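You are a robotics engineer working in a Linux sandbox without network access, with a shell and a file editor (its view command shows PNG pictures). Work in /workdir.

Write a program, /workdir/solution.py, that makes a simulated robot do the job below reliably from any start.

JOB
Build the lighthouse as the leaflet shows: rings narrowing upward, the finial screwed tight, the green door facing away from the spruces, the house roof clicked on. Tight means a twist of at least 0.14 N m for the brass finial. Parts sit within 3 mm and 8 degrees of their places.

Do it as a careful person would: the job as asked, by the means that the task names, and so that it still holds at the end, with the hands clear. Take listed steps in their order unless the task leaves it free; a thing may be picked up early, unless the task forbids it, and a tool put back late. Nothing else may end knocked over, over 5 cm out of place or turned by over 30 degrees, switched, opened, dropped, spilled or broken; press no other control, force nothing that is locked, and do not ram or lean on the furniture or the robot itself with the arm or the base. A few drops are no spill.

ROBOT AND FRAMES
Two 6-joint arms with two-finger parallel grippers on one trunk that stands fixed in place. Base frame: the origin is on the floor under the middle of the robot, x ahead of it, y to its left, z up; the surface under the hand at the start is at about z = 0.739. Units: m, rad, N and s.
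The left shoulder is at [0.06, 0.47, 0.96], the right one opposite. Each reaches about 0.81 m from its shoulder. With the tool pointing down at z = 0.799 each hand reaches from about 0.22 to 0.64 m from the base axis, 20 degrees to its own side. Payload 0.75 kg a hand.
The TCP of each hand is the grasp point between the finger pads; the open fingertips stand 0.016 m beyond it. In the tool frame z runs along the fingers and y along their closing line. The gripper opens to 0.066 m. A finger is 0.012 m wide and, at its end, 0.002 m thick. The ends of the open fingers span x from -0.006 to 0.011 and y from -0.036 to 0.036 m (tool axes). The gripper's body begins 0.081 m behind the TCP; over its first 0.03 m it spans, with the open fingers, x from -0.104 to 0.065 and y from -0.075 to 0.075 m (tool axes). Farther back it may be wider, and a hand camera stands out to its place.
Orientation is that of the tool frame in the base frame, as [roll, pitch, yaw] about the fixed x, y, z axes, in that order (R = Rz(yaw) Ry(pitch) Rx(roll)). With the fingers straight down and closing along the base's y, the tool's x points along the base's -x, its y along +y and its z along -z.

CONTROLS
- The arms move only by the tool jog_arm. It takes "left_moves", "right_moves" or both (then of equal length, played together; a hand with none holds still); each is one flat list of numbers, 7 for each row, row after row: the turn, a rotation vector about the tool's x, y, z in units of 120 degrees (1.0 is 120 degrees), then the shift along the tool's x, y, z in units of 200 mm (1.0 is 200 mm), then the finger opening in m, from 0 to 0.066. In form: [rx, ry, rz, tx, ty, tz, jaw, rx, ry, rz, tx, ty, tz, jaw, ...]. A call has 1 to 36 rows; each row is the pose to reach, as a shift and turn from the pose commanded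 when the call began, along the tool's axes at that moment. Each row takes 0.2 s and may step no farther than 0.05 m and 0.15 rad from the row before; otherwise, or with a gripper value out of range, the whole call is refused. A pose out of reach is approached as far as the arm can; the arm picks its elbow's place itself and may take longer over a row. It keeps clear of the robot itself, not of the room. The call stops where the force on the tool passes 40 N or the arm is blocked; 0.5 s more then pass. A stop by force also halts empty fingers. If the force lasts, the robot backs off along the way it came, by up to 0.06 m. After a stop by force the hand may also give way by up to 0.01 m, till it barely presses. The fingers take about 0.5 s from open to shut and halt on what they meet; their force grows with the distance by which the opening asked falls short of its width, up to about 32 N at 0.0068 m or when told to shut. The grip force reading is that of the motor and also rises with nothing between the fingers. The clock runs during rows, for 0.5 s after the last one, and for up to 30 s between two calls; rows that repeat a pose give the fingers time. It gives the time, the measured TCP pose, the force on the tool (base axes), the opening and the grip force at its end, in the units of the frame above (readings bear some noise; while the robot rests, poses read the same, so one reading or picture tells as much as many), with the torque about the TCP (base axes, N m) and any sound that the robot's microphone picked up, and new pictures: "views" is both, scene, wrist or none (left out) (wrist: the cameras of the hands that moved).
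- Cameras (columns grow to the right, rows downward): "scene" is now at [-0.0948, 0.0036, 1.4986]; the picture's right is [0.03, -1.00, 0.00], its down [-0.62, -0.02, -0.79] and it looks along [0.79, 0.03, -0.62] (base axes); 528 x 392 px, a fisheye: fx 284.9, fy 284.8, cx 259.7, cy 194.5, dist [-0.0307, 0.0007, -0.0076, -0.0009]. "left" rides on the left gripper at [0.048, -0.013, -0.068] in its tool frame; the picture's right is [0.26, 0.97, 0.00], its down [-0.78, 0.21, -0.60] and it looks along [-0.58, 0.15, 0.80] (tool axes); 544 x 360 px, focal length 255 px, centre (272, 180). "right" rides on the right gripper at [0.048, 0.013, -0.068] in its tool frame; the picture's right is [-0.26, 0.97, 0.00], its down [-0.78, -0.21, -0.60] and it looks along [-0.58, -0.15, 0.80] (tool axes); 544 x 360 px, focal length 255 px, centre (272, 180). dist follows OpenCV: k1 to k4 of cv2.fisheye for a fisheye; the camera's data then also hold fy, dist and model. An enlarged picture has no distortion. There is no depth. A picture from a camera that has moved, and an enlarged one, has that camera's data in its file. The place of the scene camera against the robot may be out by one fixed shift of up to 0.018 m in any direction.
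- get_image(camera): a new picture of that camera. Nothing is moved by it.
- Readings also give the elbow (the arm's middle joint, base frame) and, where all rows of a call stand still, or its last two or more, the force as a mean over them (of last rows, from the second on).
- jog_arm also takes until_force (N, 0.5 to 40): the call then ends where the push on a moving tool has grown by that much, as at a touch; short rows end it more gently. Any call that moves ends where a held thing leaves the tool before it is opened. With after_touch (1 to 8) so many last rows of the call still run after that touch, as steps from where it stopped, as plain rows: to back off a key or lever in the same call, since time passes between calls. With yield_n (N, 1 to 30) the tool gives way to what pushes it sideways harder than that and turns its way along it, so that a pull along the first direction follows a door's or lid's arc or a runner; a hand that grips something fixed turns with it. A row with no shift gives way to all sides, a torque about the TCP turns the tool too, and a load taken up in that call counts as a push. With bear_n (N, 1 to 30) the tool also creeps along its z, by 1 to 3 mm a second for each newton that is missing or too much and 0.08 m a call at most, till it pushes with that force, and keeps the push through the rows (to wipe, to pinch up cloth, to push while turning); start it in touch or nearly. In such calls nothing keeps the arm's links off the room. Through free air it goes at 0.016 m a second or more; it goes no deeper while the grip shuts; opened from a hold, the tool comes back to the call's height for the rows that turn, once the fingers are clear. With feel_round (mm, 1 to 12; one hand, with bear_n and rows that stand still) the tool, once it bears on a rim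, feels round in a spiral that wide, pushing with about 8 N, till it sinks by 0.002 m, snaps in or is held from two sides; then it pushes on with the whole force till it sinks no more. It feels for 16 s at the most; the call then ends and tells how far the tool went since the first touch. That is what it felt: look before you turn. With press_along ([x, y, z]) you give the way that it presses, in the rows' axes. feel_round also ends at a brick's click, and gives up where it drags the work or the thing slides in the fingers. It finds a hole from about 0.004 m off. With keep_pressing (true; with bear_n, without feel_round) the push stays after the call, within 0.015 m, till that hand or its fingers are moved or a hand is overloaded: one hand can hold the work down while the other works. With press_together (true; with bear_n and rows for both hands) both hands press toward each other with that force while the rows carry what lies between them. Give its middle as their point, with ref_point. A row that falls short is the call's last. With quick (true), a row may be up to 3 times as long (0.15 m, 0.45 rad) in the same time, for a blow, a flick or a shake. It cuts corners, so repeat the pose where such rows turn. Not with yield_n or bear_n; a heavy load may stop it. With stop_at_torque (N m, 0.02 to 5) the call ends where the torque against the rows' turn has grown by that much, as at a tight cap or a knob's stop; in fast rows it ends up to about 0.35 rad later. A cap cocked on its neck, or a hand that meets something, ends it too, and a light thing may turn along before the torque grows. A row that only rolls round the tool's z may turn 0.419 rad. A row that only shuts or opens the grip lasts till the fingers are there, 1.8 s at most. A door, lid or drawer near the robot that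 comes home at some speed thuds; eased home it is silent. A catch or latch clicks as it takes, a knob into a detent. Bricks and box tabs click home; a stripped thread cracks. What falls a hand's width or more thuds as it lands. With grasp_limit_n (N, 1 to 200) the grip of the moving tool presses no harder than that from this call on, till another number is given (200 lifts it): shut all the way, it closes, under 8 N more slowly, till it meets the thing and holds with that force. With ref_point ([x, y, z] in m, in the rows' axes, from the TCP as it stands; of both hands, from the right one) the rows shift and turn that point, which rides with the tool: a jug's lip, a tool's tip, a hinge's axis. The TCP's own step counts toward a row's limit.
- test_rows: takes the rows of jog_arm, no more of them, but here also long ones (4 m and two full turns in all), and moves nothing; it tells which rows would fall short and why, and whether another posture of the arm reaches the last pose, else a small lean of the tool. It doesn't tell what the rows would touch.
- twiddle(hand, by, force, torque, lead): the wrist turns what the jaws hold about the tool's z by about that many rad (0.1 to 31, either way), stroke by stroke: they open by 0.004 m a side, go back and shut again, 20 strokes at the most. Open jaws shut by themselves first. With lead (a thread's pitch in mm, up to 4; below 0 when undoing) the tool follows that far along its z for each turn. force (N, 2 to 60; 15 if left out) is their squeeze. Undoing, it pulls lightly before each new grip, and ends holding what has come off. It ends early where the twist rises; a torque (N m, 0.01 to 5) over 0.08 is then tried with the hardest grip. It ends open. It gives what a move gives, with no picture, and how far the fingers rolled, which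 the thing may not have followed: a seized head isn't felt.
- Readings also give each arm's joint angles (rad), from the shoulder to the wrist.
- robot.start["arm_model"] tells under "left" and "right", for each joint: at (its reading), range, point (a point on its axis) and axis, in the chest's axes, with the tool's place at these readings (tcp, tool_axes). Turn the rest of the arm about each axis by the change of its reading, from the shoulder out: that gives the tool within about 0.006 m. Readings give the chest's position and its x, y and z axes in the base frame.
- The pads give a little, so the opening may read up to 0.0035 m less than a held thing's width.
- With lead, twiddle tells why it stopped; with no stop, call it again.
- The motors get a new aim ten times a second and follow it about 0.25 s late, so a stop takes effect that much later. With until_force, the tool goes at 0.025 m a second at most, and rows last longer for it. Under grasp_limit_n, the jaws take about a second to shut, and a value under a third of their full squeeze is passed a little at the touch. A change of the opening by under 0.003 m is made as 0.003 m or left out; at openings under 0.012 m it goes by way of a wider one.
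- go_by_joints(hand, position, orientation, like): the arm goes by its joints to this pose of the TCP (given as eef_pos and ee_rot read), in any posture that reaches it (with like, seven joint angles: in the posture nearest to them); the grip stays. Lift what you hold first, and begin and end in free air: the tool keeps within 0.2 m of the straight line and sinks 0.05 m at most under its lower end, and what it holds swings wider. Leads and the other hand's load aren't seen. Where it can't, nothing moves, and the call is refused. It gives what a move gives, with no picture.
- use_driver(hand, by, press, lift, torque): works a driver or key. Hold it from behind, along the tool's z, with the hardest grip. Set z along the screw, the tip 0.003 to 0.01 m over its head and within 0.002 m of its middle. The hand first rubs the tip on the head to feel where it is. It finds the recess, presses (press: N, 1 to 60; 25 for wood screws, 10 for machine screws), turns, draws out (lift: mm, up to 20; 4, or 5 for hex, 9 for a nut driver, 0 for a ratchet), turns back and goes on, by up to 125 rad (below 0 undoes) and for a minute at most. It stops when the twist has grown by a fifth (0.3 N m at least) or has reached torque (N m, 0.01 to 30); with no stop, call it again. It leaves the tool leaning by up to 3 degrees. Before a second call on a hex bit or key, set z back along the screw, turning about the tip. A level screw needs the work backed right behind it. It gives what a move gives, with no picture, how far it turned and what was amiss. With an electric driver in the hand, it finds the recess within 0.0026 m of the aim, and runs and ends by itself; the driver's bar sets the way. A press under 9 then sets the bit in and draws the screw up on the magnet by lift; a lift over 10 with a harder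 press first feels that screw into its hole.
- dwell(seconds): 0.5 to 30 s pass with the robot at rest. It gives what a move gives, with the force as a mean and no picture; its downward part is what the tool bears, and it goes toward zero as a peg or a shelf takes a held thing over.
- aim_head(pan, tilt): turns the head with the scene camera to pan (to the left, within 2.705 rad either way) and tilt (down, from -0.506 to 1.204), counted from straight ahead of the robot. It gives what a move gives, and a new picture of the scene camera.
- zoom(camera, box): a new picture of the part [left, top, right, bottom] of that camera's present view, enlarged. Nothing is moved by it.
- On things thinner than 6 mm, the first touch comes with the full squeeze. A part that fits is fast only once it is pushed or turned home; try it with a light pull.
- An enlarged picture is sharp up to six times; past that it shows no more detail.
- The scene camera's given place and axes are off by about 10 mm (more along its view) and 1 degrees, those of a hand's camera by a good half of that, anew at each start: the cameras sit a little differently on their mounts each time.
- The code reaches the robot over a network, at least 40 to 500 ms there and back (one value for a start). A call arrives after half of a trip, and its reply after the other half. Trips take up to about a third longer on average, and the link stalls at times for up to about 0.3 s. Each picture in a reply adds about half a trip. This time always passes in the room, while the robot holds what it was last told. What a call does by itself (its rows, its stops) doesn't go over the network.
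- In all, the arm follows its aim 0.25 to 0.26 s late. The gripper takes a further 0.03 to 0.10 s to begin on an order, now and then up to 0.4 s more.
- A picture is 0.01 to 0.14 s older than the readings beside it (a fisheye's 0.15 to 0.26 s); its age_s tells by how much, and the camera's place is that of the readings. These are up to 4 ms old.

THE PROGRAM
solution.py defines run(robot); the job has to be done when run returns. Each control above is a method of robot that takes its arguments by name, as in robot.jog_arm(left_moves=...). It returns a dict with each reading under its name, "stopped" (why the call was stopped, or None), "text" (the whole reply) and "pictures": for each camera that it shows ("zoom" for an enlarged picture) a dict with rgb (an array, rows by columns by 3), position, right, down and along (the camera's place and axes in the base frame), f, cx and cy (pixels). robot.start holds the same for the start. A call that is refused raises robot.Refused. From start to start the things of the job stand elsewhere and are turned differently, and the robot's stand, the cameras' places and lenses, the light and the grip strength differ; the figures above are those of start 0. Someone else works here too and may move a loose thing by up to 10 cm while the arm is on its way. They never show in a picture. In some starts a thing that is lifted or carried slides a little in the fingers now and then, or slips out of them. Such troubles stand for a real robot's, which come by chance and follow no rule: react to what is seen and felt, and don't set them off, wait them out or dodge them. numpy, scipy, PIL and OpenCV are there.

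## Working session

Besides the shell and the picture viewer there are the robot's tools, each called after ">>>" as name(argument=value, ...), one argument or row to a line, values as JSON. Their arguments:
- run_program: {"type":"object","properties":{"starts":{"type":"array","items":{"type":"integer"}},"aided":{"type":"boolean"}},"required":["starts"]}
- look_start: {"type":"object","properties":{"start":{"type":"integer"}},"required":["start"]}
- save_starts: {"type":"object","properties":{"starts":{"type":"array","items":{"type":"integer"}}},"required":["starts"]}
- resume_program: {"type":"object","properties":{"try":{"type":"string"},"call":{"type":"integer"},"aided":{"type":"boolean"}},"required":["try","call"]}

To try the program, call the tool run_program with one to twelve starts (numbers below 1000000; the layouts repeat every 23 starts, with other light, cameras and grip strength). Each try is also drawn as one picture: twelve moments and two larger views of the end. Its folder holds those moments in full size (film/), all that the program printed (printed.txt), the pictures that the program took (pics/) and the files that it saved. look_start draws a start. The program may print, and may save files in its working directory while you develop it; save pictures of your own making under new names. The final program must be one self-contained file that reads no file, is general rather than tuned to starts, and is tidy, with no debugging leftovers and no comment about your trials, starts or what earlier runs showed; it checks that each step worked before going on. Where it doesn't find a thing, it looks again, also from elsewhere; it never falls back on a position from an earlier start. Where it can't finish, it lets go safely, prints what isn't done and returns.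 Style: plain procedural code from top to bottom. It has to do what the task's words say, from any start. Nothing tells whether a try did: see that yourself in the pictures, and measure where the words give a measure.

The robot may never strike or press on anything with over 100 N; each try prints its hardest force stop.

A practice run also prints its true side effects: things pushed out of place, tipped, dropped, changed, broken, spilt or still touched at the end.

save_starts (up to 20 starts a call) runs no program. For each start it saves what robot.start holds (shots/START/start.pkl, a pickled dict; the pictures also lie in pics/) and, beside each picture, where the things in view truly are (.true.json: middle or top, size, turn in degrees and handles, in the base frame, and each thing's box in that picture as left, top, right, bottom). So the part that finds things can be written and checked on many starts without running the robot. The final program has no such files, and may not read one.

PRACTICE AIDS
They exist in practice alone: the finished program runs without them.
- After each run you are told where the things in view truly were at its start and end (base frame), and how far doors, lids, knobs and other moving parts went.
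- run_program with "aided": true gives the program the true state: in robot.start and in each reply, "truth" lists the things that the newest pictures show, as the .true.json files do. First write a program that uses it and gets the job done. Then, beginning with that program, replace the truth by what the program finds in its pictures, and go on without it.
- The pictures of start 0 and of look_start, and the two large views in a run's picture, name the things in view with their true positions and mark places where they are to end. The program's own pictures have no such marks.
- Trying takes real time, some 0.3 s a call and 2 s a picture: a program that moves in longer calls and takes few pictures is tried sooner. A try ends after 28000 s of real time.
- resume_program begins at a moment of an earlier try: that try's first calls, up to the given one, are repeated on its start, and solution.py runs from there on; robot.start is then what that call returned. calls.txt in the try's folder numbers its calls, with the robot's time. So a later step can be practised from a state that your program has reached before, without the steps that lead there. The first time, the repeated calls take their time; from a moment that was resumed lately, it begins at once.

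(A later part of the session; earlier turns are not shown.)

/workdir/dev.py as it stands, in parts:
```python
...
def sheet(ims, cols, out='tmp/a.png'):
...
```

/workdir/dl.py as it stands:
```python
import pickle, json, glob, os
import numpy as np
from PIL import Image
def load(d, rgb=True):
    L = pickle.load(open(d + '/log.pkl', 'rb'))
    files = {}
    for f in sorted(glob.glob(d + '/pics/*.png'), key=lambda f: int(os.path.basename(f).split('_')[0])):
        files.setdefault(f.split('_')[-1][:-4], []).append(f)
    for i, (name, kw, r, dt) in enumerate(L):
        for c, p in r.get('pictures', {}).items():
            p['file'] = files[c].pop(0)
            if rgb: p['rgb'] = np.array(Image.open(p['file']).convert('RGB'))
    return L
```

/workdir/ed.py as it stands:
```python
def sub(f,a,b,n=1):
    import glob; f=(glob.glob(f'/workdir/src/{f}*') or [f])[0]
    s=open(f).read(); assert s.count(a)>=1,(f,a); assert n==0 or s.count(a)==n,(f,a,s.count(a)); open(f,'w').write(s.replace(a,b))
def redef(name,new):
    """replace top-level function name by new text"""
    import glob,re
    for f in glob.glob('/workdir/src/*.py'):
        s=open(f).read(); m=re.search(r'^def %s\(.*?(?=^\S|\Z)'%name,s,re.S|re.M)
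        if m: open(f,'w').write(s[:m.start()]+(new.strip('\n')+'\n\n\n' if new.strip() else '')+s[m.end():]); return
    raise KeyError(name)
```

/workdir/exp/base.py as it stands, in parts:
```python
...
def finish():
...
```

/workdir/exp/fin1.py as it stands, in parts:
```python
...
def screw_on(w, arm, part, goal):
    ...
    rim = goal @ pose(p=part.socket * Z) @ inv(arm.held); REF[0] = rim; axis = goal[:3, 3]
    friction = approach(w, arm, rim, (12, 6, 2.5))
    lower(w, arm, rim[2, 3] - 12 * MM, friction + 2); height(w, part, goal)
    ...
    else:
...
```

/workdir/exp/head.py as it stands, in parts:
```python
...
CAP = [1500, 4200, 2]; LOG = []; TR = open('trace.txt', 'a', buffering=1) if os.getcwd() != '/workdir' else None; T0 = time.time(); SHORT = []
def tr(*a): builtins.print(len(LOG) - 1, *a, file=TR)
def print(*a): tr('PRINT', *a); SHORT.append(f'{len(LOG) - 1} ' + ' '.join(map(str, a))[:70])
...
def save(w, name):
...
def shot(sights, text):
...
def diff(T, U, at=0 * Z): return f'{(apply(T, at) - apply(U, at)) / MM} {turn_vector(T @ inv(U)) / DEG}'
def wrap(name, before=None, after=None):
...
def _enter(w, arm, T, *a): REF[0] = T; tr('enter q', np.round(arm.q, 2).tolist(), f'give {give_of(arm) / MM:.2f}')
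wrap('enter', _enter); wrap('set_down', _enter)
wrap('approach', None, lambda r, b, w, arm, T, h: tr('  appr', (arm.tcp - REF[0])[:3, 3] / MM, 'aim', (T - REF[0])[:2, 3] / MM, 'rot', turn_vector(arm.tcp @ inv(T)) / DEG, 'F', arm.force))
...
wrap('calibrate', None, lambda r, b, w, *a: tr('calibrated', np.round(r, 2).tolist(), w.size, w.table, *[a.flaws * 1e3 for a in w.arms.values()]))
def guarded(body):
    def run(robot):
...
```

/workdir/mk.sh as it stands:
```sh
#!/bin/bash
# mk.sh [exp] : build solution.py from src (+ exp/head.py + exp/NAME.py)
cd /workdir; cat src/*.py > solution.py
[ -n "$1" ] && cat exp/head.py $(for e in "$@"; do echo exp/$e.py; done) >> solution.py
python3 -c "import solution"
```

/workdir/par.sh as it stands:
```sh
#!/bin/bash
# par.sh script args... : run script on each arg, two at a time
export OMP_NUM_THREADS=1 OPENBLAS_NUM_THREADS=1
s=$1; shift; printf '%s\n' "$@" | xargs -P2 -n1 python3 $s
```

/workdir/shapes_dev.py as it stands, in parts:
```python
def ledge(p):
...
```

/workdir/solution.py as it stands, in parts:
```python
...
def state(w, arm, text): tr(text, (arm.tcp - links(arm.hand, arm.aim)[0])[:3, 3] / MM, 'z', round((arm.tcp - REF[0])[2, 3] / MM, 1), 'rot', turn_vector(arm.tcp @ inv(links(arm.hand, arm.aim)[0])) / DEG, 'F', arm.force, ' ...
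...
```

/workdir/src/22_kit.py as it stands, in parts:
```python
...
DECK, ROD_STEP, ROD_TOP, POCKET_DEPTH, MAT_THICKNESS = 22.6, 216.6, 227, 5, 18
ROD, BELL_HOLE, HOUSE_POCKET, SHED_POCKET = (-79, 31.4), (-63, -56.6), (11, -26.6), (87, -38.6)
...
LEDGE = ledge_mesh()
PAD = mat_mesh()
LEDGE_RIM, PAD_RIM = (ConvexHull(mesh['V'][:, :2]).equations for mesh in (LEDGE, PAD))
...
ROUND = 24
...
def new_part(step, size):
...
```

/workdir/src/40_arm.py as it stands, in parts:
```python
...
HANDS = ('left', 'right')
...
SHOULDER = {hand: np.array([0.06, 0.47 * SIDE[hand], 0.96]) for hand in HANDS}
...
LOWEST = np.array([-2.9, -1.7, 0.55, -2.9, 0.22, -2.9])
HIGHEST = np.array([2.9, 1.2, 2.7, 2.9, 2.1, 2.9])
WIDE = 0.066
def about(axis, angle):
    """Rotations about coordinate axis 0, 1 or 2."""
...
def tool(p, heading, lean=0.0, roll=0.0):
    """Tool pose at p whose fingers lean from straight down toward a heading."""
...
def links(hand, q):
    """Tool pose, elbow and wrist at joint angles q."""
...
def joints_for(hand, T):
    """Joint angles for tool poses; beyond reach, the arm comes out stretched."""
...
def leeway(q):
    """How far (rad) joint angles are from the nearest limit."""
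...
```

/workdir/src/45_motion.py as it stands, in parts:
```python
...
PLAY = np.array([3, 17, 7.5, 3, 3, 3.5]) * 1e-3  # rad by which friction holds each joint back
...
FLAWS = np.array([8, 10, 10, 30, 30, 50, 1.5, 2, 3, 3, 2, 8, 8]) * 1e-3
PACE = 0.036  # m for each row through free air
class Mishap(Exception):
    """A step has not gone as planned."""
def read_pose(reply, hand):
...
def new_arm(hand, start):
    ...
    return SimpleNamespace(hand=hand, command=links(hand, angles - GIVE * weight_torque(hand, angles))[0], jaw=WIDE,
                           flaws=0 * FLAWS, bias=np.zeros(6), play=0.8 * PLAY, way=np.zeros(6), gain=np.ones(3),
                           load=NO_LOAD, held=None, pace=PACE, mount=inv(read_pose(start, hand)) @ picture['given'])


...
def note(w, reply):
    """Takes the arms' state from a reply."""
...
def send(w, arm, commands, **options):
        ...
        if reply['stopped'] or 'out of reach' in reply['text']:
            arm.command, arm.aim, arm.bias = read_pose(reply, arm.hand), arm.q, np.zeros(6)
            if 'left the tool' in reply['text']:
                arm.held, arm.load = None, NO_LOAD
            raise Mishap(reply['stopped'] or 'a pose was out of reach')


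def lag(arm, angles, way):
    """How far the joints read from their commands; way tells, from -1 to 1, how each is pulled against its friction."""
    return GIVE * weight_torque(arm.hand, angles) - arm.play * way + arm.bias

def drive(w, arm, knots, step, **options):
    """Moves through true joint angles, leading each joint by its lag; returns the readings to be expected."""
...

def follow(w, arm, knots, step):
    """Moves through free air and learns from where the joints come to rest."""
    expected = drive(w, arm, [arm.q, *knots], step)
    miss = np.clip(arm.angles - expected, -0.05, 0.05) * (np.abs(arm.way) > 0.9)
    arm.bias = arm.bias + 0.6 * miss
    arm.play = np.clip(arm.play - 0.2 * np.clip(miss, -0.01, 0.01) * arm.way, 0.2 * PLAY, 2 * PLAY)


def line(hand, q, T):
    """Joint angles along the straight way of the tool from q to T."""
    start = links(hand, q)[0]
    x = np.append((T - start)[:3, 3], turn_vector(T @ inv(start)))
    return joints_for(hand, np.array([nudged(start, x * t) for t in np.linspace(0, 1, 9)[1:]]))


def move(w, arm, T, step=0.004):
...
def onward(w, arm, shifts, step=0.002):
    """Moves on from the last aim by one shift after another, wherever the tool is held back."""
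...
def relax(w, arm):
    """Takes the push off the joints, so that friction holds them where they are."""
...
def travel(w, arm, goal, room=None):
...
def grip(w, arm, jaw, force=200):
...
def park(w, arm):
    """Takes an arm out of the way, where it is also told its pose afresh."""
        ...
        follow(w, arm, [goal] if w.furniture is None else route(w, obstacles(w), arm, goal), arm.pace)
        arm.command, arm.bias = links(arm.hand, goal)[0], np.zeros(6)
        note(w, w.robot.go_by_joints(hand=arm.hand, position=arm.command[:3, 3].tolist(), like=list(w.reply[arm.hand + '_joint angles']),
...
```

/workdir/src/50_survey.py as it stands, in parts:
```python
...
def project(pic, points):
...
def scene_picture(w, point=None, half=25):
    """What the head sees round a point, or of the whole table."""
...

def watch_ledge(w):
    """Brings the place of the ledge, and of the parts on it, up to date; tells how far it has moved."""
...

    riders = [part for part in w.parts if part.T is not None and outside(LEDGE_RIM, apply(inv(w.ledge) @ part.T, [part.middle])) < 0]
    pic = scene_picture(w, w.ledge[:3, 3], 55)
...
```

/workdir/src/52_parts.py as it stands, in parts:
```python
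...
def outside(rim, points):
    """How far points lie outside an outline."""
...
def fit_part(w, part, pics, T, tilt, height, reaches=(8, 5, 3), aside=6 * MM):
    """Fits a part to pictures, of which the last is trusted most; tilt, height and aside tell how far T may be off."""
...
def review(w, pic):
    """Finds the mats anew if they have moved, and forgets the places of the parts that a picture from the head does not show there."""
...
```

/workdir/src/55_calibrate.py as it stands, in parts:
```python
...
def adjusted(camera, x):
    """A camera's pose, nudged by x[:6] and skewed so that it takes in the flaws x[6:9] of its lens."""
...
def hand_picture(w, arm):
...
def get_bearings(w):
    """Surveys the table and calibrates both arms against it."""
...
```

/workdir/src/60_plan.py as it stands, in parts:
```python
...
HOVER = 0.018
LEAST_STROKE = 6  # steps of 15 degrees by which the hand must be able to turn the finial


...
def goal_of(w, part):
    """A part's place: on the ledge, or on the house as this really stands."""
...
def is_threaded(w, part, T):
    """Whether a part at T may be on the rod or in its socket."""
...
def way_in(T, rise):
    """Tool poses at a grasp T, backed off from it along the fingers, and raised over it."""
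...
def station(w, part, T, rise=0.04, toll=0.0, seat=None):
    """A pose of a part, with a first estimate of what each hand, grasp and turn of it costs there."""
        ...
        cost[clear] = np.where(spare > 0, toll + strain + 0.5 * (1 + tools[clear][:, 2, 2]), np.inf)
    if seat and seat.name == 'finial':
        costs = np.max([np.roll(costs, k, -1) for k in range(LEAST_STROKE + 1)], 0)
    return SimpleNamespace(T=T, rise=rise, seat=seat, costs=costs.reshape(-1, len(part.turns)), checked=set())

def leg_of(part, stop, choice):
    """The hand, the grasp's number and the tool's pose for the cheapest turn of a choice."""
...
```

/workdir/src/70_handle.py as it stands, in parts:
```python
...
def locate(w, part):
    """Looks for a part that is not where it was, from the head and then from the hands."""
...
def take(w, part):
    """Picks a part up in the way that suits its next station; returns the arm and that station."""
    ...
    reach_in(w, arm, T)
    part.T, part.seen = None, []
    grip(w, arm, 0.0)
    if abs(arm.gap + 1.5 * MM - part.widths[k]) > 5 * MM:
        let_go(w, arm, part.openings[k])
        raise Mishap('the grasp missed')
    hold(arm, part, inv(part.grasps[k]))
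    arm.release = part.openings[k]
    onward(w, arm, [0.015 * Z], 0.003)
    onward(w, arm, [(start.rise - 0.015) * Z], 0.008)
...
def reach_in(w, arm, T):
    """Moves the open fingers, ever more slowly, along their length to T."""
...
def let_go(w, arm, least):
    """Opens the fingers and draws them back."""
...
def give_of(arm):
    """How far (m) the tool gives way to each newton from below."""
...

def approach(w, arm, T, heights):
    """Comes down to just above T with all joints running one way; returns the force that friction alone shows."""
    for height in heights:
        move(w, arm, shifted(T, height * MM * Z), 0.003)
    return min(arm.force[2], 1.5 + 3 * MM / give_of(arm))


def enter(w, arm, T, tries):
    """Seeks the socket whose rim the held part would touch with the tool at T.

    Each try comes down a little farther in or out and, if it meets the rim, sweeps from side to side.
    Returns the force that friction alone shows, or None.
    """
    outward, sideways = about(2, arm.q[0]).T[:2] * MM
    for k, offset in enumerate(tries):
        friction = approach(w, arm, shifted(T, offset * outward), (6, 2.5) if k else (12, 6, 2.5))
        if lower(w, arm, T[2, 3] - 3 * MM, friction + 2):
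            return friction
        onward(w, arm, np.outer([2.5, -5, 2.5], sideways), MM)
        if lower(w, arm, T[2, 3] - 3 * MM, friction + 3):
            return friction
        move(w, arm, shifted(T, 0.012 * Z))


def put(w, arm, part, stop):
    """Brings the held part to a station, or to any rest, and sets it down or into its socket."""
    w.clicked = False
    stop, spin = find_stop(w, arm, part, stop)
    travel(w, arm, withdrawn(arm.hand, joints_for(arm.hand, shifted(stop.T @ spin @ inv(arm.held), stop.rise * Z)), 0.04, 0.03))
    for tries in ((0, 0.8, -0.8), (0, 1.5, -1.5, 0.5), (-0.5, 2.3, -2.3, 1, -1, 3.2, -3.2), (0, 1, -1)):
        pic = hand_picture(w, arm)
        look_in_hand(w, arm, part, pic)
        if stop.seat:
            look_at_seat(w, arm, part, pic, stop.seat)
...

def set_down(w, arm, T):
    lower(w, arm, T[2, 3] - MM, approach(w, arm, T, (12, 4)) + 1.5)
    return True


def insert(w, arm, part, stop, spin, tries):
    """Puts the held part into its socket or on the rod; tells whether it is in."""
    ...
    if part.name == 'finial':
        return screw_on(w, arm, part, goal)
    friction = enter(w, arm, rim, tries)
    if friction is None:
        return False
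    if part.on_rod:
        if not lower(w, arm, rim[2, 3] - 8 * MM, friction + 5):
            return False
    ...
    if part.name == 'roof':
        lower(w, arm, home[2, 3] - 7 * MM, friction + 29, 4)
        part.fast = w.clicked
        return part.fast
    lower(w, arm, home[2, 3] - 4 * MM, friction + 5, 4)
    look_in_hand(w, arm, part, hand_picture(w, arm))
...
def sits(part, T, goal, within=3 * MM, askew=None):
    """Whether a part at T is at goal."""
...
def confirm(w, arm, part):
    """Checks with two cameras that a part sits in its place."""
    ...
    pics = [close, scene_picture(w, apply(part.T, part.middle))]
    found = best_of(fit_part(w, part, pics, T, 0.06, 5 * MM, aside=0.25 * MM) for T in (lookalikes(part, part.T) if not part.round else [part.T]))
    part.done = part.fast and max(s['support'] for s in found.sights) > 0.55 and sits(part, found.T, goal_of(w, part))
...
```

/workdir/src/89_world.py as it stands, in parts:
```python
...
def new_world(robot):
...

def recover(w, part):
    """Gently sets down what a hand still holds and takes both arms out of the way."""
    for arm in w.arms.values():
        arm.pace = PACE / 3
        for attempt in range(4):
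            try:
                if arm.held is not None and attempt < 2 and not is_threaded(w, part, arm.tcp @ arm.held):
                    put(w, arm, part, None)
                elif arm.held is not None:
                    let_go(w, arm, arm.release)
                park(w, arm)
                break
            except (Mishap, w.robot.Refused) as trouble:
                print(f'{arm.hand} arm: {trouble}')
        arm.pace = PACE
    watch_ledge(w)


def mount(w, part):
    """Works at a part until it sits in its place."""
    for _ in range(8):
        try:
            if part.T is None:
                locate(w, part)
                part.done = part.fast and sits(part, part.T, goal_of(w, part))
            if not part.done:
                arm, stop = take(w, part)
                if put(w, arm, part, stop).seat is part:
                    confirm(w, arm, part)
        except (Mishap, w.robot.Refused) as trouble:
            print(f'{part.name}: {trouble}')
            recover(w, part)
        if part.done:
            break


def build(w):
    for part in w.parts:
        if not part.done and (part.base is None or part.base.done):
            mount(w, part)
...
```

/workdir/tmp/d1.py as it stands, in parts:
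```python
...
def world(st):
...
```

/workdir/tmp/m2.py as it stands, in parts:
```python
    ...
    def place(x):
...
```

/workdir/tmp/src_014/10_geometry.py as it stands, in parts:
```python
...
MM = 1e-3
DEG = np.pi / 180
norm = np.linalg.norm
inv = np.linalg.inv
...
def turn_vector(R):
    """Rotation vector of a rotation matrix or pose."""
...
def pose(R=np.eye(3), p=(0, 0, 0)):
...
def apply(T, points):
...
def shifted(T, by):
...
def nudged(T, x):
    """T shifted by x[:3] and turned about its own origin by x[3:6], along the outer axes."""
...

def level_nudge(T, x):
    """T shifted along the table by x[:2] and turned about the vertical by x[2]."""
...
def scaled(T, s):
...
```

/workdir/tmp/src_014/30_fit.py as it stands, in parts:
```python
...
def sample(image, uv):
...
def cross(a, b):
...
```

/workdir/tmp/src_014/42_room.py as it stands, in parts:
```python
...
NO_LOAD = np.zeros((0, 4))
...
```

```bash
cd /workdir && cp -r src tmp/src_015 && python3 - <<'E'
from ed import *
# Cartesian drift instead of joint bias
sub('10_','''def level_nudge(''','''def difference(T, U):
    """The nudge that takes U to T."""
    return np.append((T - U)[:3, 3], turn_vector(T @ inv(U)))


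def level_nudge(''')
sub('45_',"flaws=0 * FLAWS, bias=np.zeros(6), play","flaws=0 * FLAWS, play")
sub('45_',"""            arm.command, arm.aim, arm.bias = read_pose(reply, arm.hand), arm.q, np.zeros(6)
            if 'left the tool' in reply['text']:
                arm.held, arm.load = None, NO_LOAD
""","""            arm.command, arm.aim = read_pose(reply, arm.hand), arm.q
""")
sub('45_'," - arm.play * way + arm.bias"," - arm.play * way")
redef('follow','''
def follow(w, arm, knots, step):
    """Moves through free air and learns from where the joints come to rest how the command has drifted."""
    expected = drive(w, arm, [arm.q, *knots], step)
    miss = np.clip(arm.angles - expected, -0.1, 0.1) * (np.abs(arm.way) > 0.9)
    arm.command = nudged(arm.command, 0.6 * difference(*links(arm.hand, np.array([expected + miss, expected]))[0]))
    arm.play = np.clip(arm.play - 0.2 * np.clip(miss, -0.01, 0.01) * arm.way, 0.2 * PLAY, 2 * PLAY)
''')
redef('line','''
def line(hand, q, T):
    """Joint angles along the straight way of the tool from q to T."""
    start = links(hand, q)[0]
    return joints_for(hand, np.array([nudged(start, t * difference(T, start)) for t in np.linspace(0, 1, 9)[1:]]))
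''')
sub('45_',"arm.command, arm.bias = links(arm.hand, goal)[0], np.zeros(6)","arm.command = links(arm.hand, goal)[0]")
sub('60_',"LEAST_STROKE = 6  # steps of 15 degrees by which the hand must be able to turn the finial\n","")
sub('60_',"""    if seat and seat.name == 'finial':
        costs = np.max([np.roll(costs, k, -1) for k in range(LEAST_STROKE + 1)], 0)
""","")
redef('lower','''
def lower(w, arm, floor, push, stride=2.0):
    """Lowers the tool, by about stride newtons at a time, until it is at the level floor or pushes that hard."""
    for _ in range(20):
        held_back = arm.tcp[2, 3] - links(arm.hand, arm.aim)[0][2, 3] - 1.5 * MM
        if arm.tcp[2, 3] < floor or max(arm.force[2] - arm.friction, 0.6 * held_back / give_of(arm)) > push or w.clicked:
            break
        onward(w, arm, [-np.clip(stride * give_of(arm), 1.5 * MM, 2 * stride * MM) * Z])
    return arm.tcp[2, 3] < floor
''')
redef('approach','''
def approach(w, arm, T, heights):
    """Comes down to just above T with all joints running one way, and notes the force that friction alone shows."""
    for height in heights:
        move(w, arm, shifted(T, height * MM * Z), 0.003)
    arm.friction = min(arm.force[2], 1.5 + 3 * MM / give_of(arm))
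''')
redef('enter','''
def enter(w, arm, T, tries):
    """Seeks the socket whose rim the held part would touch with the tool at T; tells whether the part has sunk in.

    Each try comes down a little farther in or out and, if it meets the rim, sweeps from side to side.
    """
    outward, sideways = about(2, arm.q[0]).T[:2] * MM
    for k, offset in enumerate(tries):
        approach(w, arm, shifted(T, offset * outward), (6, 2.5) if k else (12, 6, 2.5))
        if lower(w, arm, T[2, 3] - 3 * MM, 1.5):
            return True
        onward(w, arm, np.outer([4.5, -9, 7, -2.5], sideways), 1.5 * MM)
        if lower(w, arm, T[2, 3] - 3 * MM, 3):
            return True
        move(w, arm, shifted(T, 0.012 * Z))
    return False


def feel_stud(w, arm, T):
    """T, just over the level at which the finial, held a little to one side, meets the top of the stud."""
    approach(w, arm, shifted(T, 4.5 * MM * about(2, arm.q[0])[:, 1]), (12, 8, 5))
    lower(w, arm, T[2, 3] - 5 * MM, 2)
    T = shifted(T, (arm.tcp[2, 3] - T[2, 3] + 0.8 * MM) * Z)
    move(w, arm, shifted(T, 0.015 * Z))
    return T
''')
redef('set_down','''
def set_down(w, arm, T):
    approach(w, arm, T, (12, 4))
    lower(w, arm, T[2, 3] - MM, 1.5)
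    return True
''')
sub('70_',"""        return screw_on(w, arm, part, goal)
    friction = enter(w, arm, rim, tries)
    if friction is None:
        return False""","""        return enter(w, arm, feel_stud(w, arm, rim), tries)
    if not enter(w, arm, rim, tries):
        return False""")
sub('70_',"friction + 5)","5)"); sub('70_',"friction + 29","29"); sub('70_',"friction + 5,","5,")
sub('70_',"aside=0.25 * MM)","aside=0.2 * MM + 0.003 * part.seat[2])")
open('src/75_screw.py','w').write('''# ---------------------------------------------------------------- screwing the finial tight

TIGHT = 0.2  # N m, as the wrist reads it


def stroke_for(w, part):
    """The arm, the tool's first pose and the angle of the best stroke round the finial's place: long, with the fingers leaning little."""
    room, best = obstacles(w, part), (0,)
    for arm, lean in itertools.product(w.arms.values(), np.arange(0, 61, 7.5) * DEG):
        T = tool(goal_of(w, part)[:3, 3] + 6 * MM * Z, np.arange(0, 360, 15) * DEG, lean) @ pose(p=np.array([-8 * np.sin(lean), 0, -13]) * MM)
        q = joints_for(arm.hand, shifted(T, 0.008 * Z))
        good = (leeway(q) > 0.1) & (clearance(w, room, arm.hand, q, 0.036) > 4 * MM)
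        linked = good & np.roll(good, 1) & (np.abs(q - np.roll(q, 1, 0)).max(1) < 0.9)
        steps = np.cumprod([np.roll(linked, k) for k in range(20)], 0).sum(0)
        worth = steps.max() * np.exp(-lean) * (1 + 0.01 * q[0, 2])
        if worth > best[0]:
            best = worth, arm, T[steps.argmax()], steps.max() * 15 * DEG
    if best[0] == 0:
        raise Mishap('no hand can turn it')
    return best[1:]


def swing(w, arm, axis, angle, sink, step, **options):
    """Turns the tool clockwise about the upright line through a point while it sinks."""
    share = np.linspace(0, 1, 25)
    poses = pose(about(2, -angle * share), axis - np.outer(share ** 0.5, sink * Z)) @ shifted(links(arm.hand, arm.aim)[0], -axis)
    drive(w, arm, joints_for(arm.hand, poses), step, **options)


def straddle(w, arm, part, T):
    """Brings the open fingers round the finial as the hand sees it; T is their pose with the finial in its place."""
    found = fit_part(w, part, [hand_picture(w, arm)], part.T, 1e-4, 4 * MM, (20, 12, 8, 5, 3))
    if found.support < 0.4:
        part.T = None
        raise Mishap('it is not on the stud')
    part.T = found.T
    off = (part.T - goal_of(w, part))[:3, 3]
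    T = shifted(T, off - Z * np.clip(off[2], 0, 2 * MM))
    for _ in range(4):
        if norm((arm.tcp - T)[:3, 3]) > 1.3 * MM:
            move(w, arm, T)
    return found


def twist(w, arm, part, angle, squeeze):
    """One stroke, with a grip that slips before the thread is harmed; returns the torque at its end."""
    grip(w, arm, 0.0, squeeze)
    arm.aim = arm.q
    swing(w, arm, part.T[:3, 3], angle, 2 * MM, 0.04)
    torque = -arm.torque @ arm.tcp[:3, 2] / -arm.tcp[2, 2]
    relax(w, arm)
    grip(w, arm, 0.036)
    swing(w, arm, part.T[:3, 3], -angle, 0, 0.045)
    return torque


def tighten(w, part):
    """Screws the finial down, stroke by stroke; returns the arm."""
    arm, T, angle = stroke_for(w, part)
    park(w, w.arms[HANDS[arm.hand == 'left']])
    arm.jaw = arm.release = 0.036
    travel(w, arm, np.clip(joints_for(arm.hand, shifted(T, 0.008 * Z - 0.025 * T[:3, 2])), LOWEST, HIGHEST))
    for _ in range(int(12 * 2 * np.pi / angle)):
        straddle(w, arm, part, T)
        if twist(w, arm, part, angle, 12) > 0.12:
            break
    finish(w, arm, part, T)
    let_go(w, arm, arm.release)
    return arm


''')
open('src/80_tow.py','w').write('''# ---------------------------------------------------------------- drawing the ledge within reach

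SWAY = 0.0145  # m2; how a ledge that is pulled by its rod shares its motion between sliding and turning


def towed(w, pull):
    """The poses through which the ledge trails when its rod is pulled along the table."""
    poses = [w.ledge]
    for _ in range(10):
        rod = apply(poses[-1], np.array([*ROD, 0]) * MM)
        yaw = np.cross(rod - poses[-1][:3, 3], pull / 10)[2] / SWAY
        poses.append(pose(about(2, yaw), rod + pull / 10) @ shifted(poses[-1], -rod))
    return poses


def overreach(w, ledge):
    """A cost for the places that lie far from the hand nearest to their part, and for a rod over which no hand can point straight down."""
    cost = 0
    for part in w.parts:
        if not part.done:
            spans = [norm((apply(ledge, part.seat / w.size) - SHOULDER[hand])[:2]) for hand in HANDS]
            own = min(spans) if part.T is None else spans[int(part.T[1, 3] < 0)]
            cost += np.clip(own - 0.63, 0, 0.08) + 10 * max(min(spans) - (0.525 if part.name == 'finial' else 0.67), 0)
    return cost


def pulls_for(w):
    """The pulls on the rod that are worth their trouble, each with its cost, the best first."""
    stay = overreach(w, w.ledge) - 0.15
    if stay < 0:
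        return []
    fixed = np.concatenate([np.linspace(*w.leaflet), *(apply(T, shell(PAD['V'], 0.01)) for T in w.mats)])
    loose = np.concatenate([w.leaflet, *(apply(part.T, part.shell[::20]) for part in w.parts if part.T is not None and not rides(w, part))])
    pulls = []
    for x, y in itertools.product(np.arange(-0.3, 0.05, 0.015), np.arange(-0.15, 0.16, 0.015)):
        poses = towed(w, np.array([x, y, 0]))
        cost = overreach(w, poses[-1]) + np.hypot(x, y) + 30 * max(0.27 - apply(poses[-1], LEDGE['V'])[:, 0].min(), 0)
        for points, weight in ((fixed, 100), (loose, 20)):
            if cost < stay:
                free = [outside(LEDGE_RIM, apply(inv(T), points)).min() for T in poses]
                cost += weight * max(0, *(np.minimum(free[0] + np.linspace(0, 0.015, len(free)), 0.018) - free))
        if cost < stay:
            pulls.append((cost, np.array([x, y, 0])))
    return sorted(pulls, key=lambda pull: pull[0])


def tow(w, pulls):
    """Draws the ledge nearer by the foot of its rod, or by the rings on it; tells whether a way was found."""
    handle = new_part(('plinth', ROD, DECK, 0, ROUND, [(Y, 10, 43, 0), (Y, 10, 64, 0.5), (Y, 10, 85, 1.5)]), w.size)
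    handle.grasps, handle.costs = handle.grasps[::6] @ pose(p=4 * MM * Z), handle.costs[::6]
    start = station(w, handle, goal_of(w, handle), 0)
    goals = [station(w, handle, shifted(start.T, pull), 0, 10 * cost) for cost, pull in pulls[:4] + pulls[4::len(pulls) // 8 + 1]]
    for choice, _, stop in cheapest_chain(w, obstacles(w), handle, start, [], goals)[1]:
        hand, _, T = leg_of(handle, start, choice)
        arm = w.arms[hand]
        park(w, w.arms[HANDS[hand == 'left']])
        arm.jaw = arm.release = WIDE
        travel(w, arm, joints_for(hand, shifted(T, -0.05 * T[:3, 2])))
        if watch_ledge(w) < 3 * MM:
            reach_in(w, arm, T)
            grip(w, arm, 0.0)
            if arm.gap > 5 * MM:
                drive(w, arm, [arm.aim, *line(hand, arm.aim, leg_of(handle, stop, choice)[2])], 0.008)
            let_go(w, arm, WIDE)
        park(w, arm)
        watch_ledge(w)
        review(w, scene_picture(w))
        return True
    return False


def fetch_ledge(w):
    for _ in range(3):
        pulls = pulls_for(w)
        if not pulls or not tow(w, pulls):
            break


''')
sub('50_','''def watch_ledge(w):''','''def rides(w, part):
    """Whether a part is on the ledge."""
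    return part.T is not None and outside(LEDGE_RIM, apply(inv(w.ledge) @ part.T, [part.middle]))[0] < 0


def watch_ledge(w):''')
sub('50_',"if part.T is not None and outside(LEDGE_RIM, apply(inv(w.ledge) @ part.T, [part.middle])) < 0]","if rides(w, part)]")
E
cat > tmp/t2.py <<'E'
exec(open('tmp/d1.py').read().split("if __name__")[0])
st=int(sys.argv[1]); w,pic=world(st); Ts=pickle.load(open(f'tmp/det{st}.pkl','rb'))
for p,T in zip(w.parts,Ts): p.T=T
cell=2.5*MM
points=np.stack(np.meshgrid(np.arange(0.8,0.15,-cell),np.arange(0.6,-0.6,-cell),w.table,indexing='ij'),-1)[:,:,0]
im=np.clip(sample(cv2.blur(pic['rgb'],(3,3)),project(pic,points)),0,255).astype(np.uint8)
px=lambda p:(int((0.6-p[1])/cell),int((0.8-p[0])/cell))
t=time.time(); pulls=pulls_for(w); t1=time.time()
cc=cheapest_chain
def cheapest_chain(w,room,part,start,*a):
    c,ch=cc(w,room,part,start,*a)
    for choice,a,b in ch:
        h,k,A=leg_of(part,a,choice); B=leg_of(part,b,choice)[2]; pull=(b.T-a.T)[:3,3]; P=towed(w,pull)
        print(st,f'{t1-t:.1f}s {time.time()-t1:.1f}s now {overreach(w,w.ledge):.2f} best {pulls[0][0]:.2f}',pulls[0][1][:2],'chosen',pull[:2],f'{overreach(w,P[-1]):.2f} c {c:.1f}',h,f'h {(A[2,3]-w.table)*1e3:.0f} lean {np.arccos(-A[2,2])/DEG*np.sign(A[2,0]):.0f} turn {turn_vector(B@inv(A))[2]/DEG:.0f} ledge {turn_vector(P[-1]@inv(P[0]))[2]/DEG:.0f}',joints_for(h,A),joints_for(h,B), f'{leeway(line(h,joints_for(h,A),B)).min():.2f}')
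        for T in P[5::5]: cv2.polylines(im,[cv2.convexHull(np.int32([px(p) for p in apply(T,LEDGE['V'])]))],True,(255,255,0),1)
        for T in (A,B): cv2.line(im,px(T[:3,3]),px(T[:3,3]-.2*T[:3,2]),(255,0,255),2)
    if not ch: print(st,'no way')
    return c,[]
if pulls: tow(w,pulls)
Image.fromarray(im).save(f'tmp/tow{st}.png')
E
./par.sh tmp/t2.py {0..11}; python3 -c "
from dev import *
sheet([np.array(Image.open(f'tmp/tow{s}.png')) for s in range(12)],3)"
```

```text
1 1.2s 0.6s now 2.02 best 0.80 [-0.09  0.12] chosen [-0.09  0.12] 0.56 c 9.4 right h 60 lean 52 turn 15 ledge 40 [ 0.87  0.91  1.31 -1.33  0.55 -1.37] [ 1.08  0.98  1.15 -1.22  0.53 -1.55] 0.22
0 0.9s 1.2s now 0.72 best 0.10 [-0.07  0.03] chosen [-0.07  0.03] 0.02 c 2.1 left h 60 lean 52 turn -90 ledge 18 [-1.06  0.81  1.5   1.4   0.67  1.16] [-0.64  0.7   1.74 -1.4   0.8  -0.93] 0.06
2 0.8s 1.2s now 0.80 best 0.26 [-0.13 -0.02] chosen [-0.13 -0.02] 0.09 c 3.6 left h 62 lean 52 turn -30 ledge 42 [-0.43  0.84  1.4  -1.15  0.99 -1.12] [-0.58  0.77  1.55 -1.01  1.2  -0.89] 0.37
3 1.3s 0.9s now 1.29 best 0.17 [-0.16 -0.03] chosen [-0.16 -0.03] 0.00 c 2.7 left h 63 lean 52 turn -120 ledge 53 [-0.89  0.84  1.42  1.34  0.67  1.23] [-0.62  0.8   1.51 -1.09  1.1  -0.98] -0.11
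4 1.3s 1.0s now 1.50 best 0.31 [-0.16 -0.11] chosen [-0.16 -0.11] 0.11 c 4.1 left h 59 lean 52 turn -150 ledge 53 [-0.97  0.82  1.44  1.12  1.04  1.06] [-0.72  0.78  1.53 -1.11  1.08 -0.97] -0.12
5 0.7s 2.0s now 0.66 best 0.14 [-0.07 -0.06] chosen [-0.07 -0.06] 0.04 c 2.4 right h 63 lean 52 turn 105 ledge 23 [ 1.18  0.83  1.47 -1.37  0.68 -1.18] [0.71 0.77 1.6  1.16 1.02 0.94] -0.20
6 1.2s 1.0s now 1.25 best 0.27 [-0.15  0.06] chosen [-0.15  0.06] 0.10 c 3.7 right h 62 lean 52 turn 135 ledge -49 [ 1.01  0.8   1.48 -1.2   0.92 -1.11] [0.7  0.75 1.59 1.13 1.05 0.97] 0.08
7 1.1s 0.9s now 1.14 best 0.14 [-0.13 -0.  ] chosen [-0.13 -0.  ] 0.00 c 2.5 left h 60 lean 52 turn -45 ledge 42 [-0.51  0.89  1.32 -1.25  0.78 -1.26] [-0.59  0.91  1.29 -0.96  1.29 -0.99] 0.29
8 1.5s 0.9s now 1.74 best 0.15 [-0.15 -0.  ] chosen [-0.15 -0.  ] 0.00 c 2.6 right h 59 lean 52 turn -30 ledge 45 [ 0.88  0.86  1.4  -1.38  0.58 -1.29] [ 1.21  0.86  1.39 -1.02  1.19 -0.99] 0.34
9 1.6s 0.7s now 1.69 best 0.26 [-0.16 -0.  ] chosen [-0.16 -0.  ] 0.08 c 3.7 left h 62 lean 52 turn 30 ledge 52 [-0.85  0.86  1.4   1.4   0.54  1.3 ] [-1.21  0.83  1.45  1.04  1.16  0.97] 0.36
10 2.2s 0.6s now 3.34 best 0.42 [-0.22  0.04] chosen [-0.22  0.04] 0.18 c 5.4 right h 65 lean -52 turn 105 ledge -55 [ 0.88  0.92  1.26 -1.29  0.5   1.67] [ 0.81  0.83  1.46  1.18  0.96 -2.07] -0.06
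11 0.6s 1.7s now 0.54 best 0.13 [-0.07  0.04] chosen [-0.07  0.04] 0.04 c 2.3 left h 64 lean 52 turn -30 ledge -3 [-0.72  0.87  1.33 -1.18  0.89 -1.23] [-0.72  0.86  1.36 -0.98  1.25 -1.  ] 0.33
```

View /workdir/tmp/a.png

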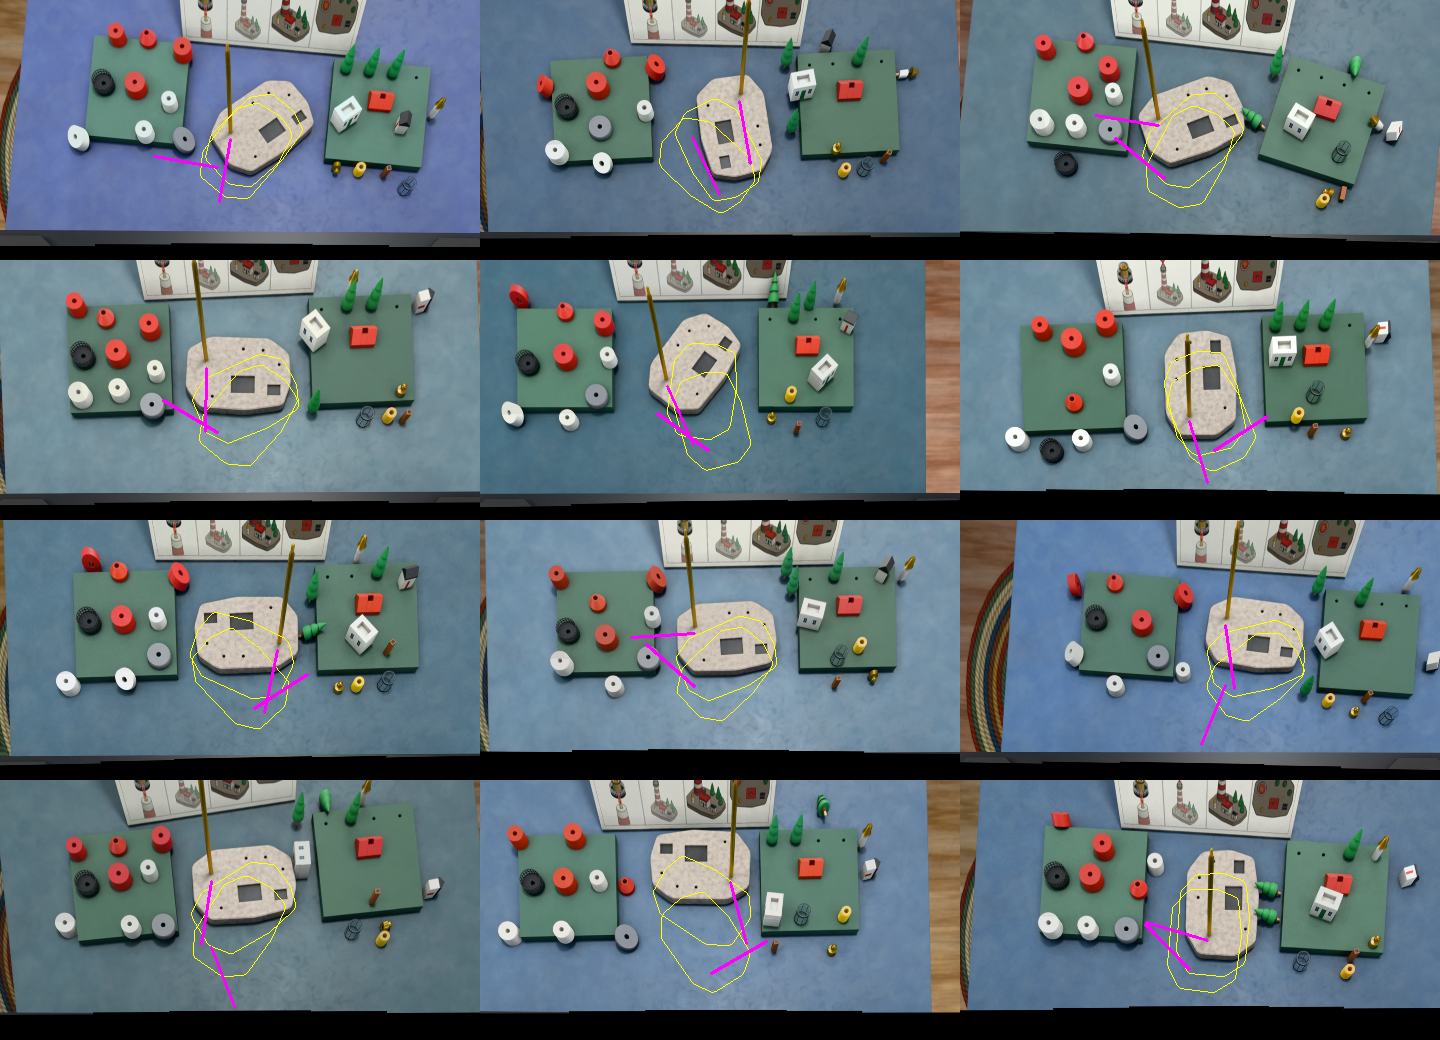

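```bash
cd /workdir && python3 - <<'E'
from ed import *
redef('pulls_for','''
def tracks_for(w, fixed, loose):
    """The tracks of the ledge, past fixed and loose things, that are worth their trouble; the best first."""
    stay, tracks = overreach(w, w.ledge) - 0.15, []
    for x, y in itertools.product(np.arange(-0.3, 0.05, 0.015), np.arange(-0.15, 0.16, 0.015)):
        if np.hypot(x, y) < stay:
            track = towed(w, np.array([x, y, 0]))
            cost = overreach(w, track[-1]) + np.hypot(x, y) + 30 * max(0.27 - apply(track[-1], LEDGE['V'])[:, 0].min(), 0)
            for points, weight in ((fixed, 100), (loose, 20)):
                if cost < stay:
                    free = [outside(LEDGE_RIM, apply(inv(T), points)).min() for T in track]
                    cost += weight * max(0, *(np.minimum(free[0] + np.linspace(0, 0.015, len(free)), 0.018) - free))
            tracks += [(cost, track)] * bool(cost < stay)
    return [track for _, track in sorted(tracks, key=lambda pair: pair[0])]


def tow_for(w):
    """An arm, and its joint angles along the way, to draw the ledge nearer by the foot of the rod or the rings on it."""
    fixed = np.concatenate([np.linspace(*w.leaflet), *(apply(T, shell(PAD['V'], 0.01)) for T in w.mats)])
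    loose = np.concatenate([w.leaflet, *(apply(part.T, part.shell[::10]) for part in w.parts if part.T is not None and not rides(w, part))])
    height, heading, lean, roll = np.array(list(itertools.product((43, 64, 85), range(0, 360, 15), (53, 60, 68, 76), (0, 180)))).T
    holds = tool((np.array([*ROD, DECK]) + np.outer(height, Z)) * MM * w.size, heading * DEG, lean * DEG, roll * DEG)
    tracks = tracks_for(w, fixed, loose)
    for track in tracks[::len(tracks) // 20 + 1]:
        room, around, best = obstacles(w), cKDTree(np.concatenate([fixed, loose])), (0,)
        tools = scaled(np.array(track), 1 / w.size) @ holds[:, None]
        for arm in w.arms.values():
            paths = joints_for(arm.hand, np.concatenate([way_in(tools[:, 0], 0)[:, 3:0:-1], tools], 1))
            for path, worth in zip(paths, np.minimum(leeway(paths).min(1), 0.25) / height):
                if worth > best[0]:
                    free = min(clearance(w, room, arm.hand, path[:4], WIDE).min(), clearance(w, around, arm.hand, path, WIDE).min() - 4 * MM)
                    best = max(best, (worth * np.clip(free / (8 * MM) - 0.3, 0, 1), arm, path), key=lambda option: option[0])
        if best[0] > 0:
            return best[1:]
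''')
redef('tow','')
redef('fetch_ledge','''
def fetch_ledge(w):
    """Slides the ledge to where the hands can work on it, unless it is there."""
    for _ in range(4):
        tow = tow_for(w)
        if not tow:
            break
        arm, path = tow
        park(w, w.arms[HANDS[arm.hand == 'left']])
        arm.jaw = arm.release = WIDE
        travel(w, arm, path[0])
        if watch_ledge(w) < 3 * MM:
            reach_in(w, arm, links(arm.hand, path[3])[0])
            grip(w, arm, 0.0)
            if arm.gap > 5 * MM:
                drive(w, arm, path[3:], 0.008)
            let_go(w, arm, WIDE)
        park(w, arm)
        watch_ledge(w)
        review(w, scene_picture(w))
''')
E
python3 - <<'E'
s=open('/workdir/tmp/t2.py').read().split("t=time.time(); pulls")[0]+'''
for k in range(3):
    t=time.time(); w.arms={h:SimpleNamespace(hand=h) for h in HANDS}; r=tow_for(w)
    if not r: print(st,'end',f'{overreach(w,w.ledge):.2f} {time.time()-t:.1f}s',[round(float(norm((goal_of(w,w.parts[-1])[:3,3]-SHOULDER[h])[:2])),3) for h in HANDS], stroke_for(w,w.parts[-1])[2]/DEG); break
    h=r[0].hand; A,B=links(h,r[1][[3,-1]])[0]; c=overreach(w,w.ledge); cl=clearance(w,obstacles(w),h,r[1][:4],WIDE).min(); w.ledge=B@inv(A)@w.ledge; w.furniture=furniture(w)
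    print(st,f'{time.time()-t:.1f}s {c:.2f}',(B-A)[:2,3],h,f'h {(A[2,3]-w.table)*1e3:.0f} lean {np.arccos(-A[2,2])/DEG*np.sign(A[2,0]):.0f} turn {turn_vector(B@inv(A))[2]/DEG:.0f} leeway {leeway(r[1]).min():.2f} clear {cl/MM:.0f}')
    cv2.polylines(im,[cv2.convexHull(np.int32([px(p) for p in apply(w.ledge,LEDGE['V'])]))],True,(255,255,0),1)
    for T in (A,B): cv2.line(im,px(T[:3,3]),px(T[:3,3]-.2*T[:3,2]),(255,0,255),2)
Image.fromarray(im).save(f'tmp/tow{st}.png')
'''
open('/workdir/tmp/t2.py','w').write(s)
E
./par.sh tmp/t2.py {0..11}
```

```text
0 1.1s 0.72 [-0.07  0.03] left h 62 lean -60 turn 18 leeway 0.34 clear 24
0 end 0.02 0.0s [0.524, 0.614] 300.0
1 1.7s 2.02 [-0.09  0.12] right h 62 lean -60 turn 40 leeway 0.17 clear 14
1 end 0.56 0.4s [0.565, 0.672] 150.0
2 1.0s 0.80 [-0.13 -0.02] left h 64 lean 60 turn 42 leeway 0.32 clear 18
2 end 0.09 0.0s [0.482, 0.629] 300.0
3 1.6s 1.29 [-0.16 -0.03] left h 65 lean -53 turn 53 leeway 0.21 clear 9
3 end 0.00 0.0s [0.518, 0.606] 300.0
4 1.7s 1.50 [-0.16 -0.11] left h 61 lean -53 turn 53 leeway 0.20 clear 12
4 end 0.11 0.0s [0.515, 0.561] 300.0
5 1.0s 0.66 [-0.07 -0.06] left h 65 lean -60 turn 23 leeway 0.26 clear 27
5 end 0.04 0.0s [0.567, 0.51] 300.0
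6 1.5s 1.25 [-0.15  0.06] right h 64 lean -53 turn -49 leeway 0.25 clear 10
6 end 0.10 0.0s [0.57, 0.511] 300.0
7 1.4s 1.14 [-0.13 -0.  ] left h 62 lean -53 turn 42 leeway 0.27 clear 11
7 end 0.00 0.0s [0.521, 0.621] 300.0
8 1.9s 1.74 [-0.15 -0.  ] right h 61 lean -53 turn 45 leeway 0.27 clear 11
8 end 0.00 0.0s [0.627, 0.522] 300.0
9 1.9s 1.69 [-0.16 -0.  ] left h 64 lean -60 turn 52 leeway 0.19 clear 16
9 end 0.08 0.0s [0.514, 0.63] 300.0
11 0.8s 0.54 [-0.07  0.04] left h 66 lean -60 turn -3 leeway 0.27 clear 27
11 end 0.04 0.0s [0.518, 0.56] 300.0
10 2.4s 3.34 [-0.22  0.04] left h 62 lean -53 turn -55 leeway 0.14 clear 11
10 end 0.18 0.0s [0.519, 0.553] 300.0
```

```bash
cd /workdir && python3 - <<'E'
from ed import *
sub('80_',"max(0.27 - apply","max(0.255 - apply")
redef('recover','''
def recover(w, part):
    """Gently sets down or lets go of what a hand still holds, and takes both arms out of the way."""
    for arm in w.arms.values():
        arm.pace = PACE / 3
        for attempt in range(4):
            try:
                note(w, w.robot.dwell(seconds=0.5))
                if arm.held is not None and arm.gap > 4 * MM and attempt < 2 and not is_threaded(w, part, arm.tcp @ arm.held):
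                    put(w, arm, part, None)
                elif arm.jaw == 0:
                    let_go(w, arm, arm.release)
                park(w, arm)
                break
            except (Mishap, w.robot.Refused) as trouble:
                print(f'{arm.hand} arm: {trouble}')
        arm.pace = PACE
    watch_ledge(w)
''')
redef('mount','''
def mount(w, part):
    """Works at a part until it sits in its place."""
    for _ in range(9):
        try:
            fetch_ledge(w)
            if part.T is None:
                locate(w, part)
                part.done = part.fast and sits(part, part.T, goal_of(w, part))
            if part.name == 'finial' and sits(part, part.T, goal_of(w, part), 0.015, 15 * DEG):
                confirm(w, tighten(w, part), part)
            elif not part.done:
                arm, stop = take(w, part)
                if put(w, arm, part, stop).seat is part and part.name != 'finial':
                    confirm(w, arm, part)
        except (Mishap, w.robot.Refused) as trouble:
            print(f'{part.name}: {trouble}')
            recover(w, part)
        if part.done:
            break
''')
sub('70_',"""    part.T, part.seen = None, []
    grip(w, arm, 0.0)""","""    part.T, part.seen, arm.release = None, [], part.openings[k]
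    grip(w, arm, 0.0)""")
sub('70_',"""        let_go(w, arm, part.openings[k])
        raise Mishap('the grasp missed')""","""        raise Mishap('the grasp missed')""")
sub('70_',"    arm.release = part.openings[k]\n","")
sub('exp/head.py',"def guarded(body):",'''def state(w, arm, text): tr(text, (arm.tcp - links(arm.hand, arm.aim)[0])[:3, 3] / MM, 'rot', turn_vector(arm.tcp @ inv(links(arm.hand, arm.aim)[0])) / DEG, 'F', arm.force, 'M', np.round(arm.torque, 2).tolist(), f'roll {-arm.torque @ arm.tcp[:3, 2]:.3f} gap {arm.gap / MM:.1f} grip', w.reply[arm.hand + '_grip_force'])
wrap('swing', None, lambda r, b, w, arm, axis, angle, *a, **k: state(w, arm, f'  swing {angle / DEG:.0f}'))
wrap('let_go', lambda w, arm, *a: state(w, arm, 'let go'))
wrap('straddle', None, lambda r, b, w, arm, part, T: (tr('straddle', (r.T - goal_of(w, part))[:3, 3] / MM, f'{r.support:.2f}', 'in tool', (inv(arm.tcp) @ r.T)[:3, 3] / MM), shot(r.sights, 'straddle')))
wrap('stroke_for', None, lambda r, b, w, part: tr('stroke', r[0].hand, f'lean {np.arccos(-r[1][2, 2]) / DEG:.0f} angle {r[2] / DEG:.0f}', np.round(joints_for(r[0].hand, r[1]), 2).tolist()))
def _tow(r, b, w):
    if r:
        A, B = links(r[0].hand, r[1][[3, -1]])[0]; TOW[:] = [B @ inv(A) @ w.ledge]; tr('tow', r[0].hand, diff(B, A), f'over {overreach(w, w.ledge):.2f}>{overreach(w, TOW[0]):.2f}')
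def _tow0(w):
    if TOW: tr('towed off by', diff(w.ledge, TOW.pop(), np.array([*ROD, 0]) * MM), [round(float(norm((goal_of(w, w.parts[-1])[:3, 3] - SHOULDER[h])[:2])), 3) for h in HANDS])
TOW = []; wrap('tow_for', _tow0, _tow)
wrap('feel_stud', _enter)
wrap('tighten', lambda w, part: (tr('saved'), save(w, f'w{len(LOG) - 1}.pkl')))
def guarded(body):''')
E
cat > exp/fin1.py <<'E'
def finish(w, arm, part, T):
    tr('saved'); save(w, f'w{len(LOG) - 1}.pkl')
    for force in (9, 12, 15, 19, 24, 200):
        straddle(w, arm, part, T); grip(w, arm, 0.0, force); arm.aim = arm.q
        for k in range(4): swing(w, arm, part.T[:3, 3], 10 * DEG, 0, 0.009)
        relax(w, arm); grip(w, arm, 0.036); swing(w, arm, part.T[:3, 3], -40 * DEG, 0, 0.045)
    part.fast = True
def body(robot):
    w = new_world(robot); get_bearings(w); part = w.parts[-1]; fetch_ledge(w); part.base.T = goal_of(w, part.base); part.base.mesh = dict(part.base.mesh, V=part.base.mesh['V'] * .01); mount(w, part)
CAP[:2] = 420, 1000
run = guarded(body)
E
./mk.sh fin1
```

```text
(no output)
```

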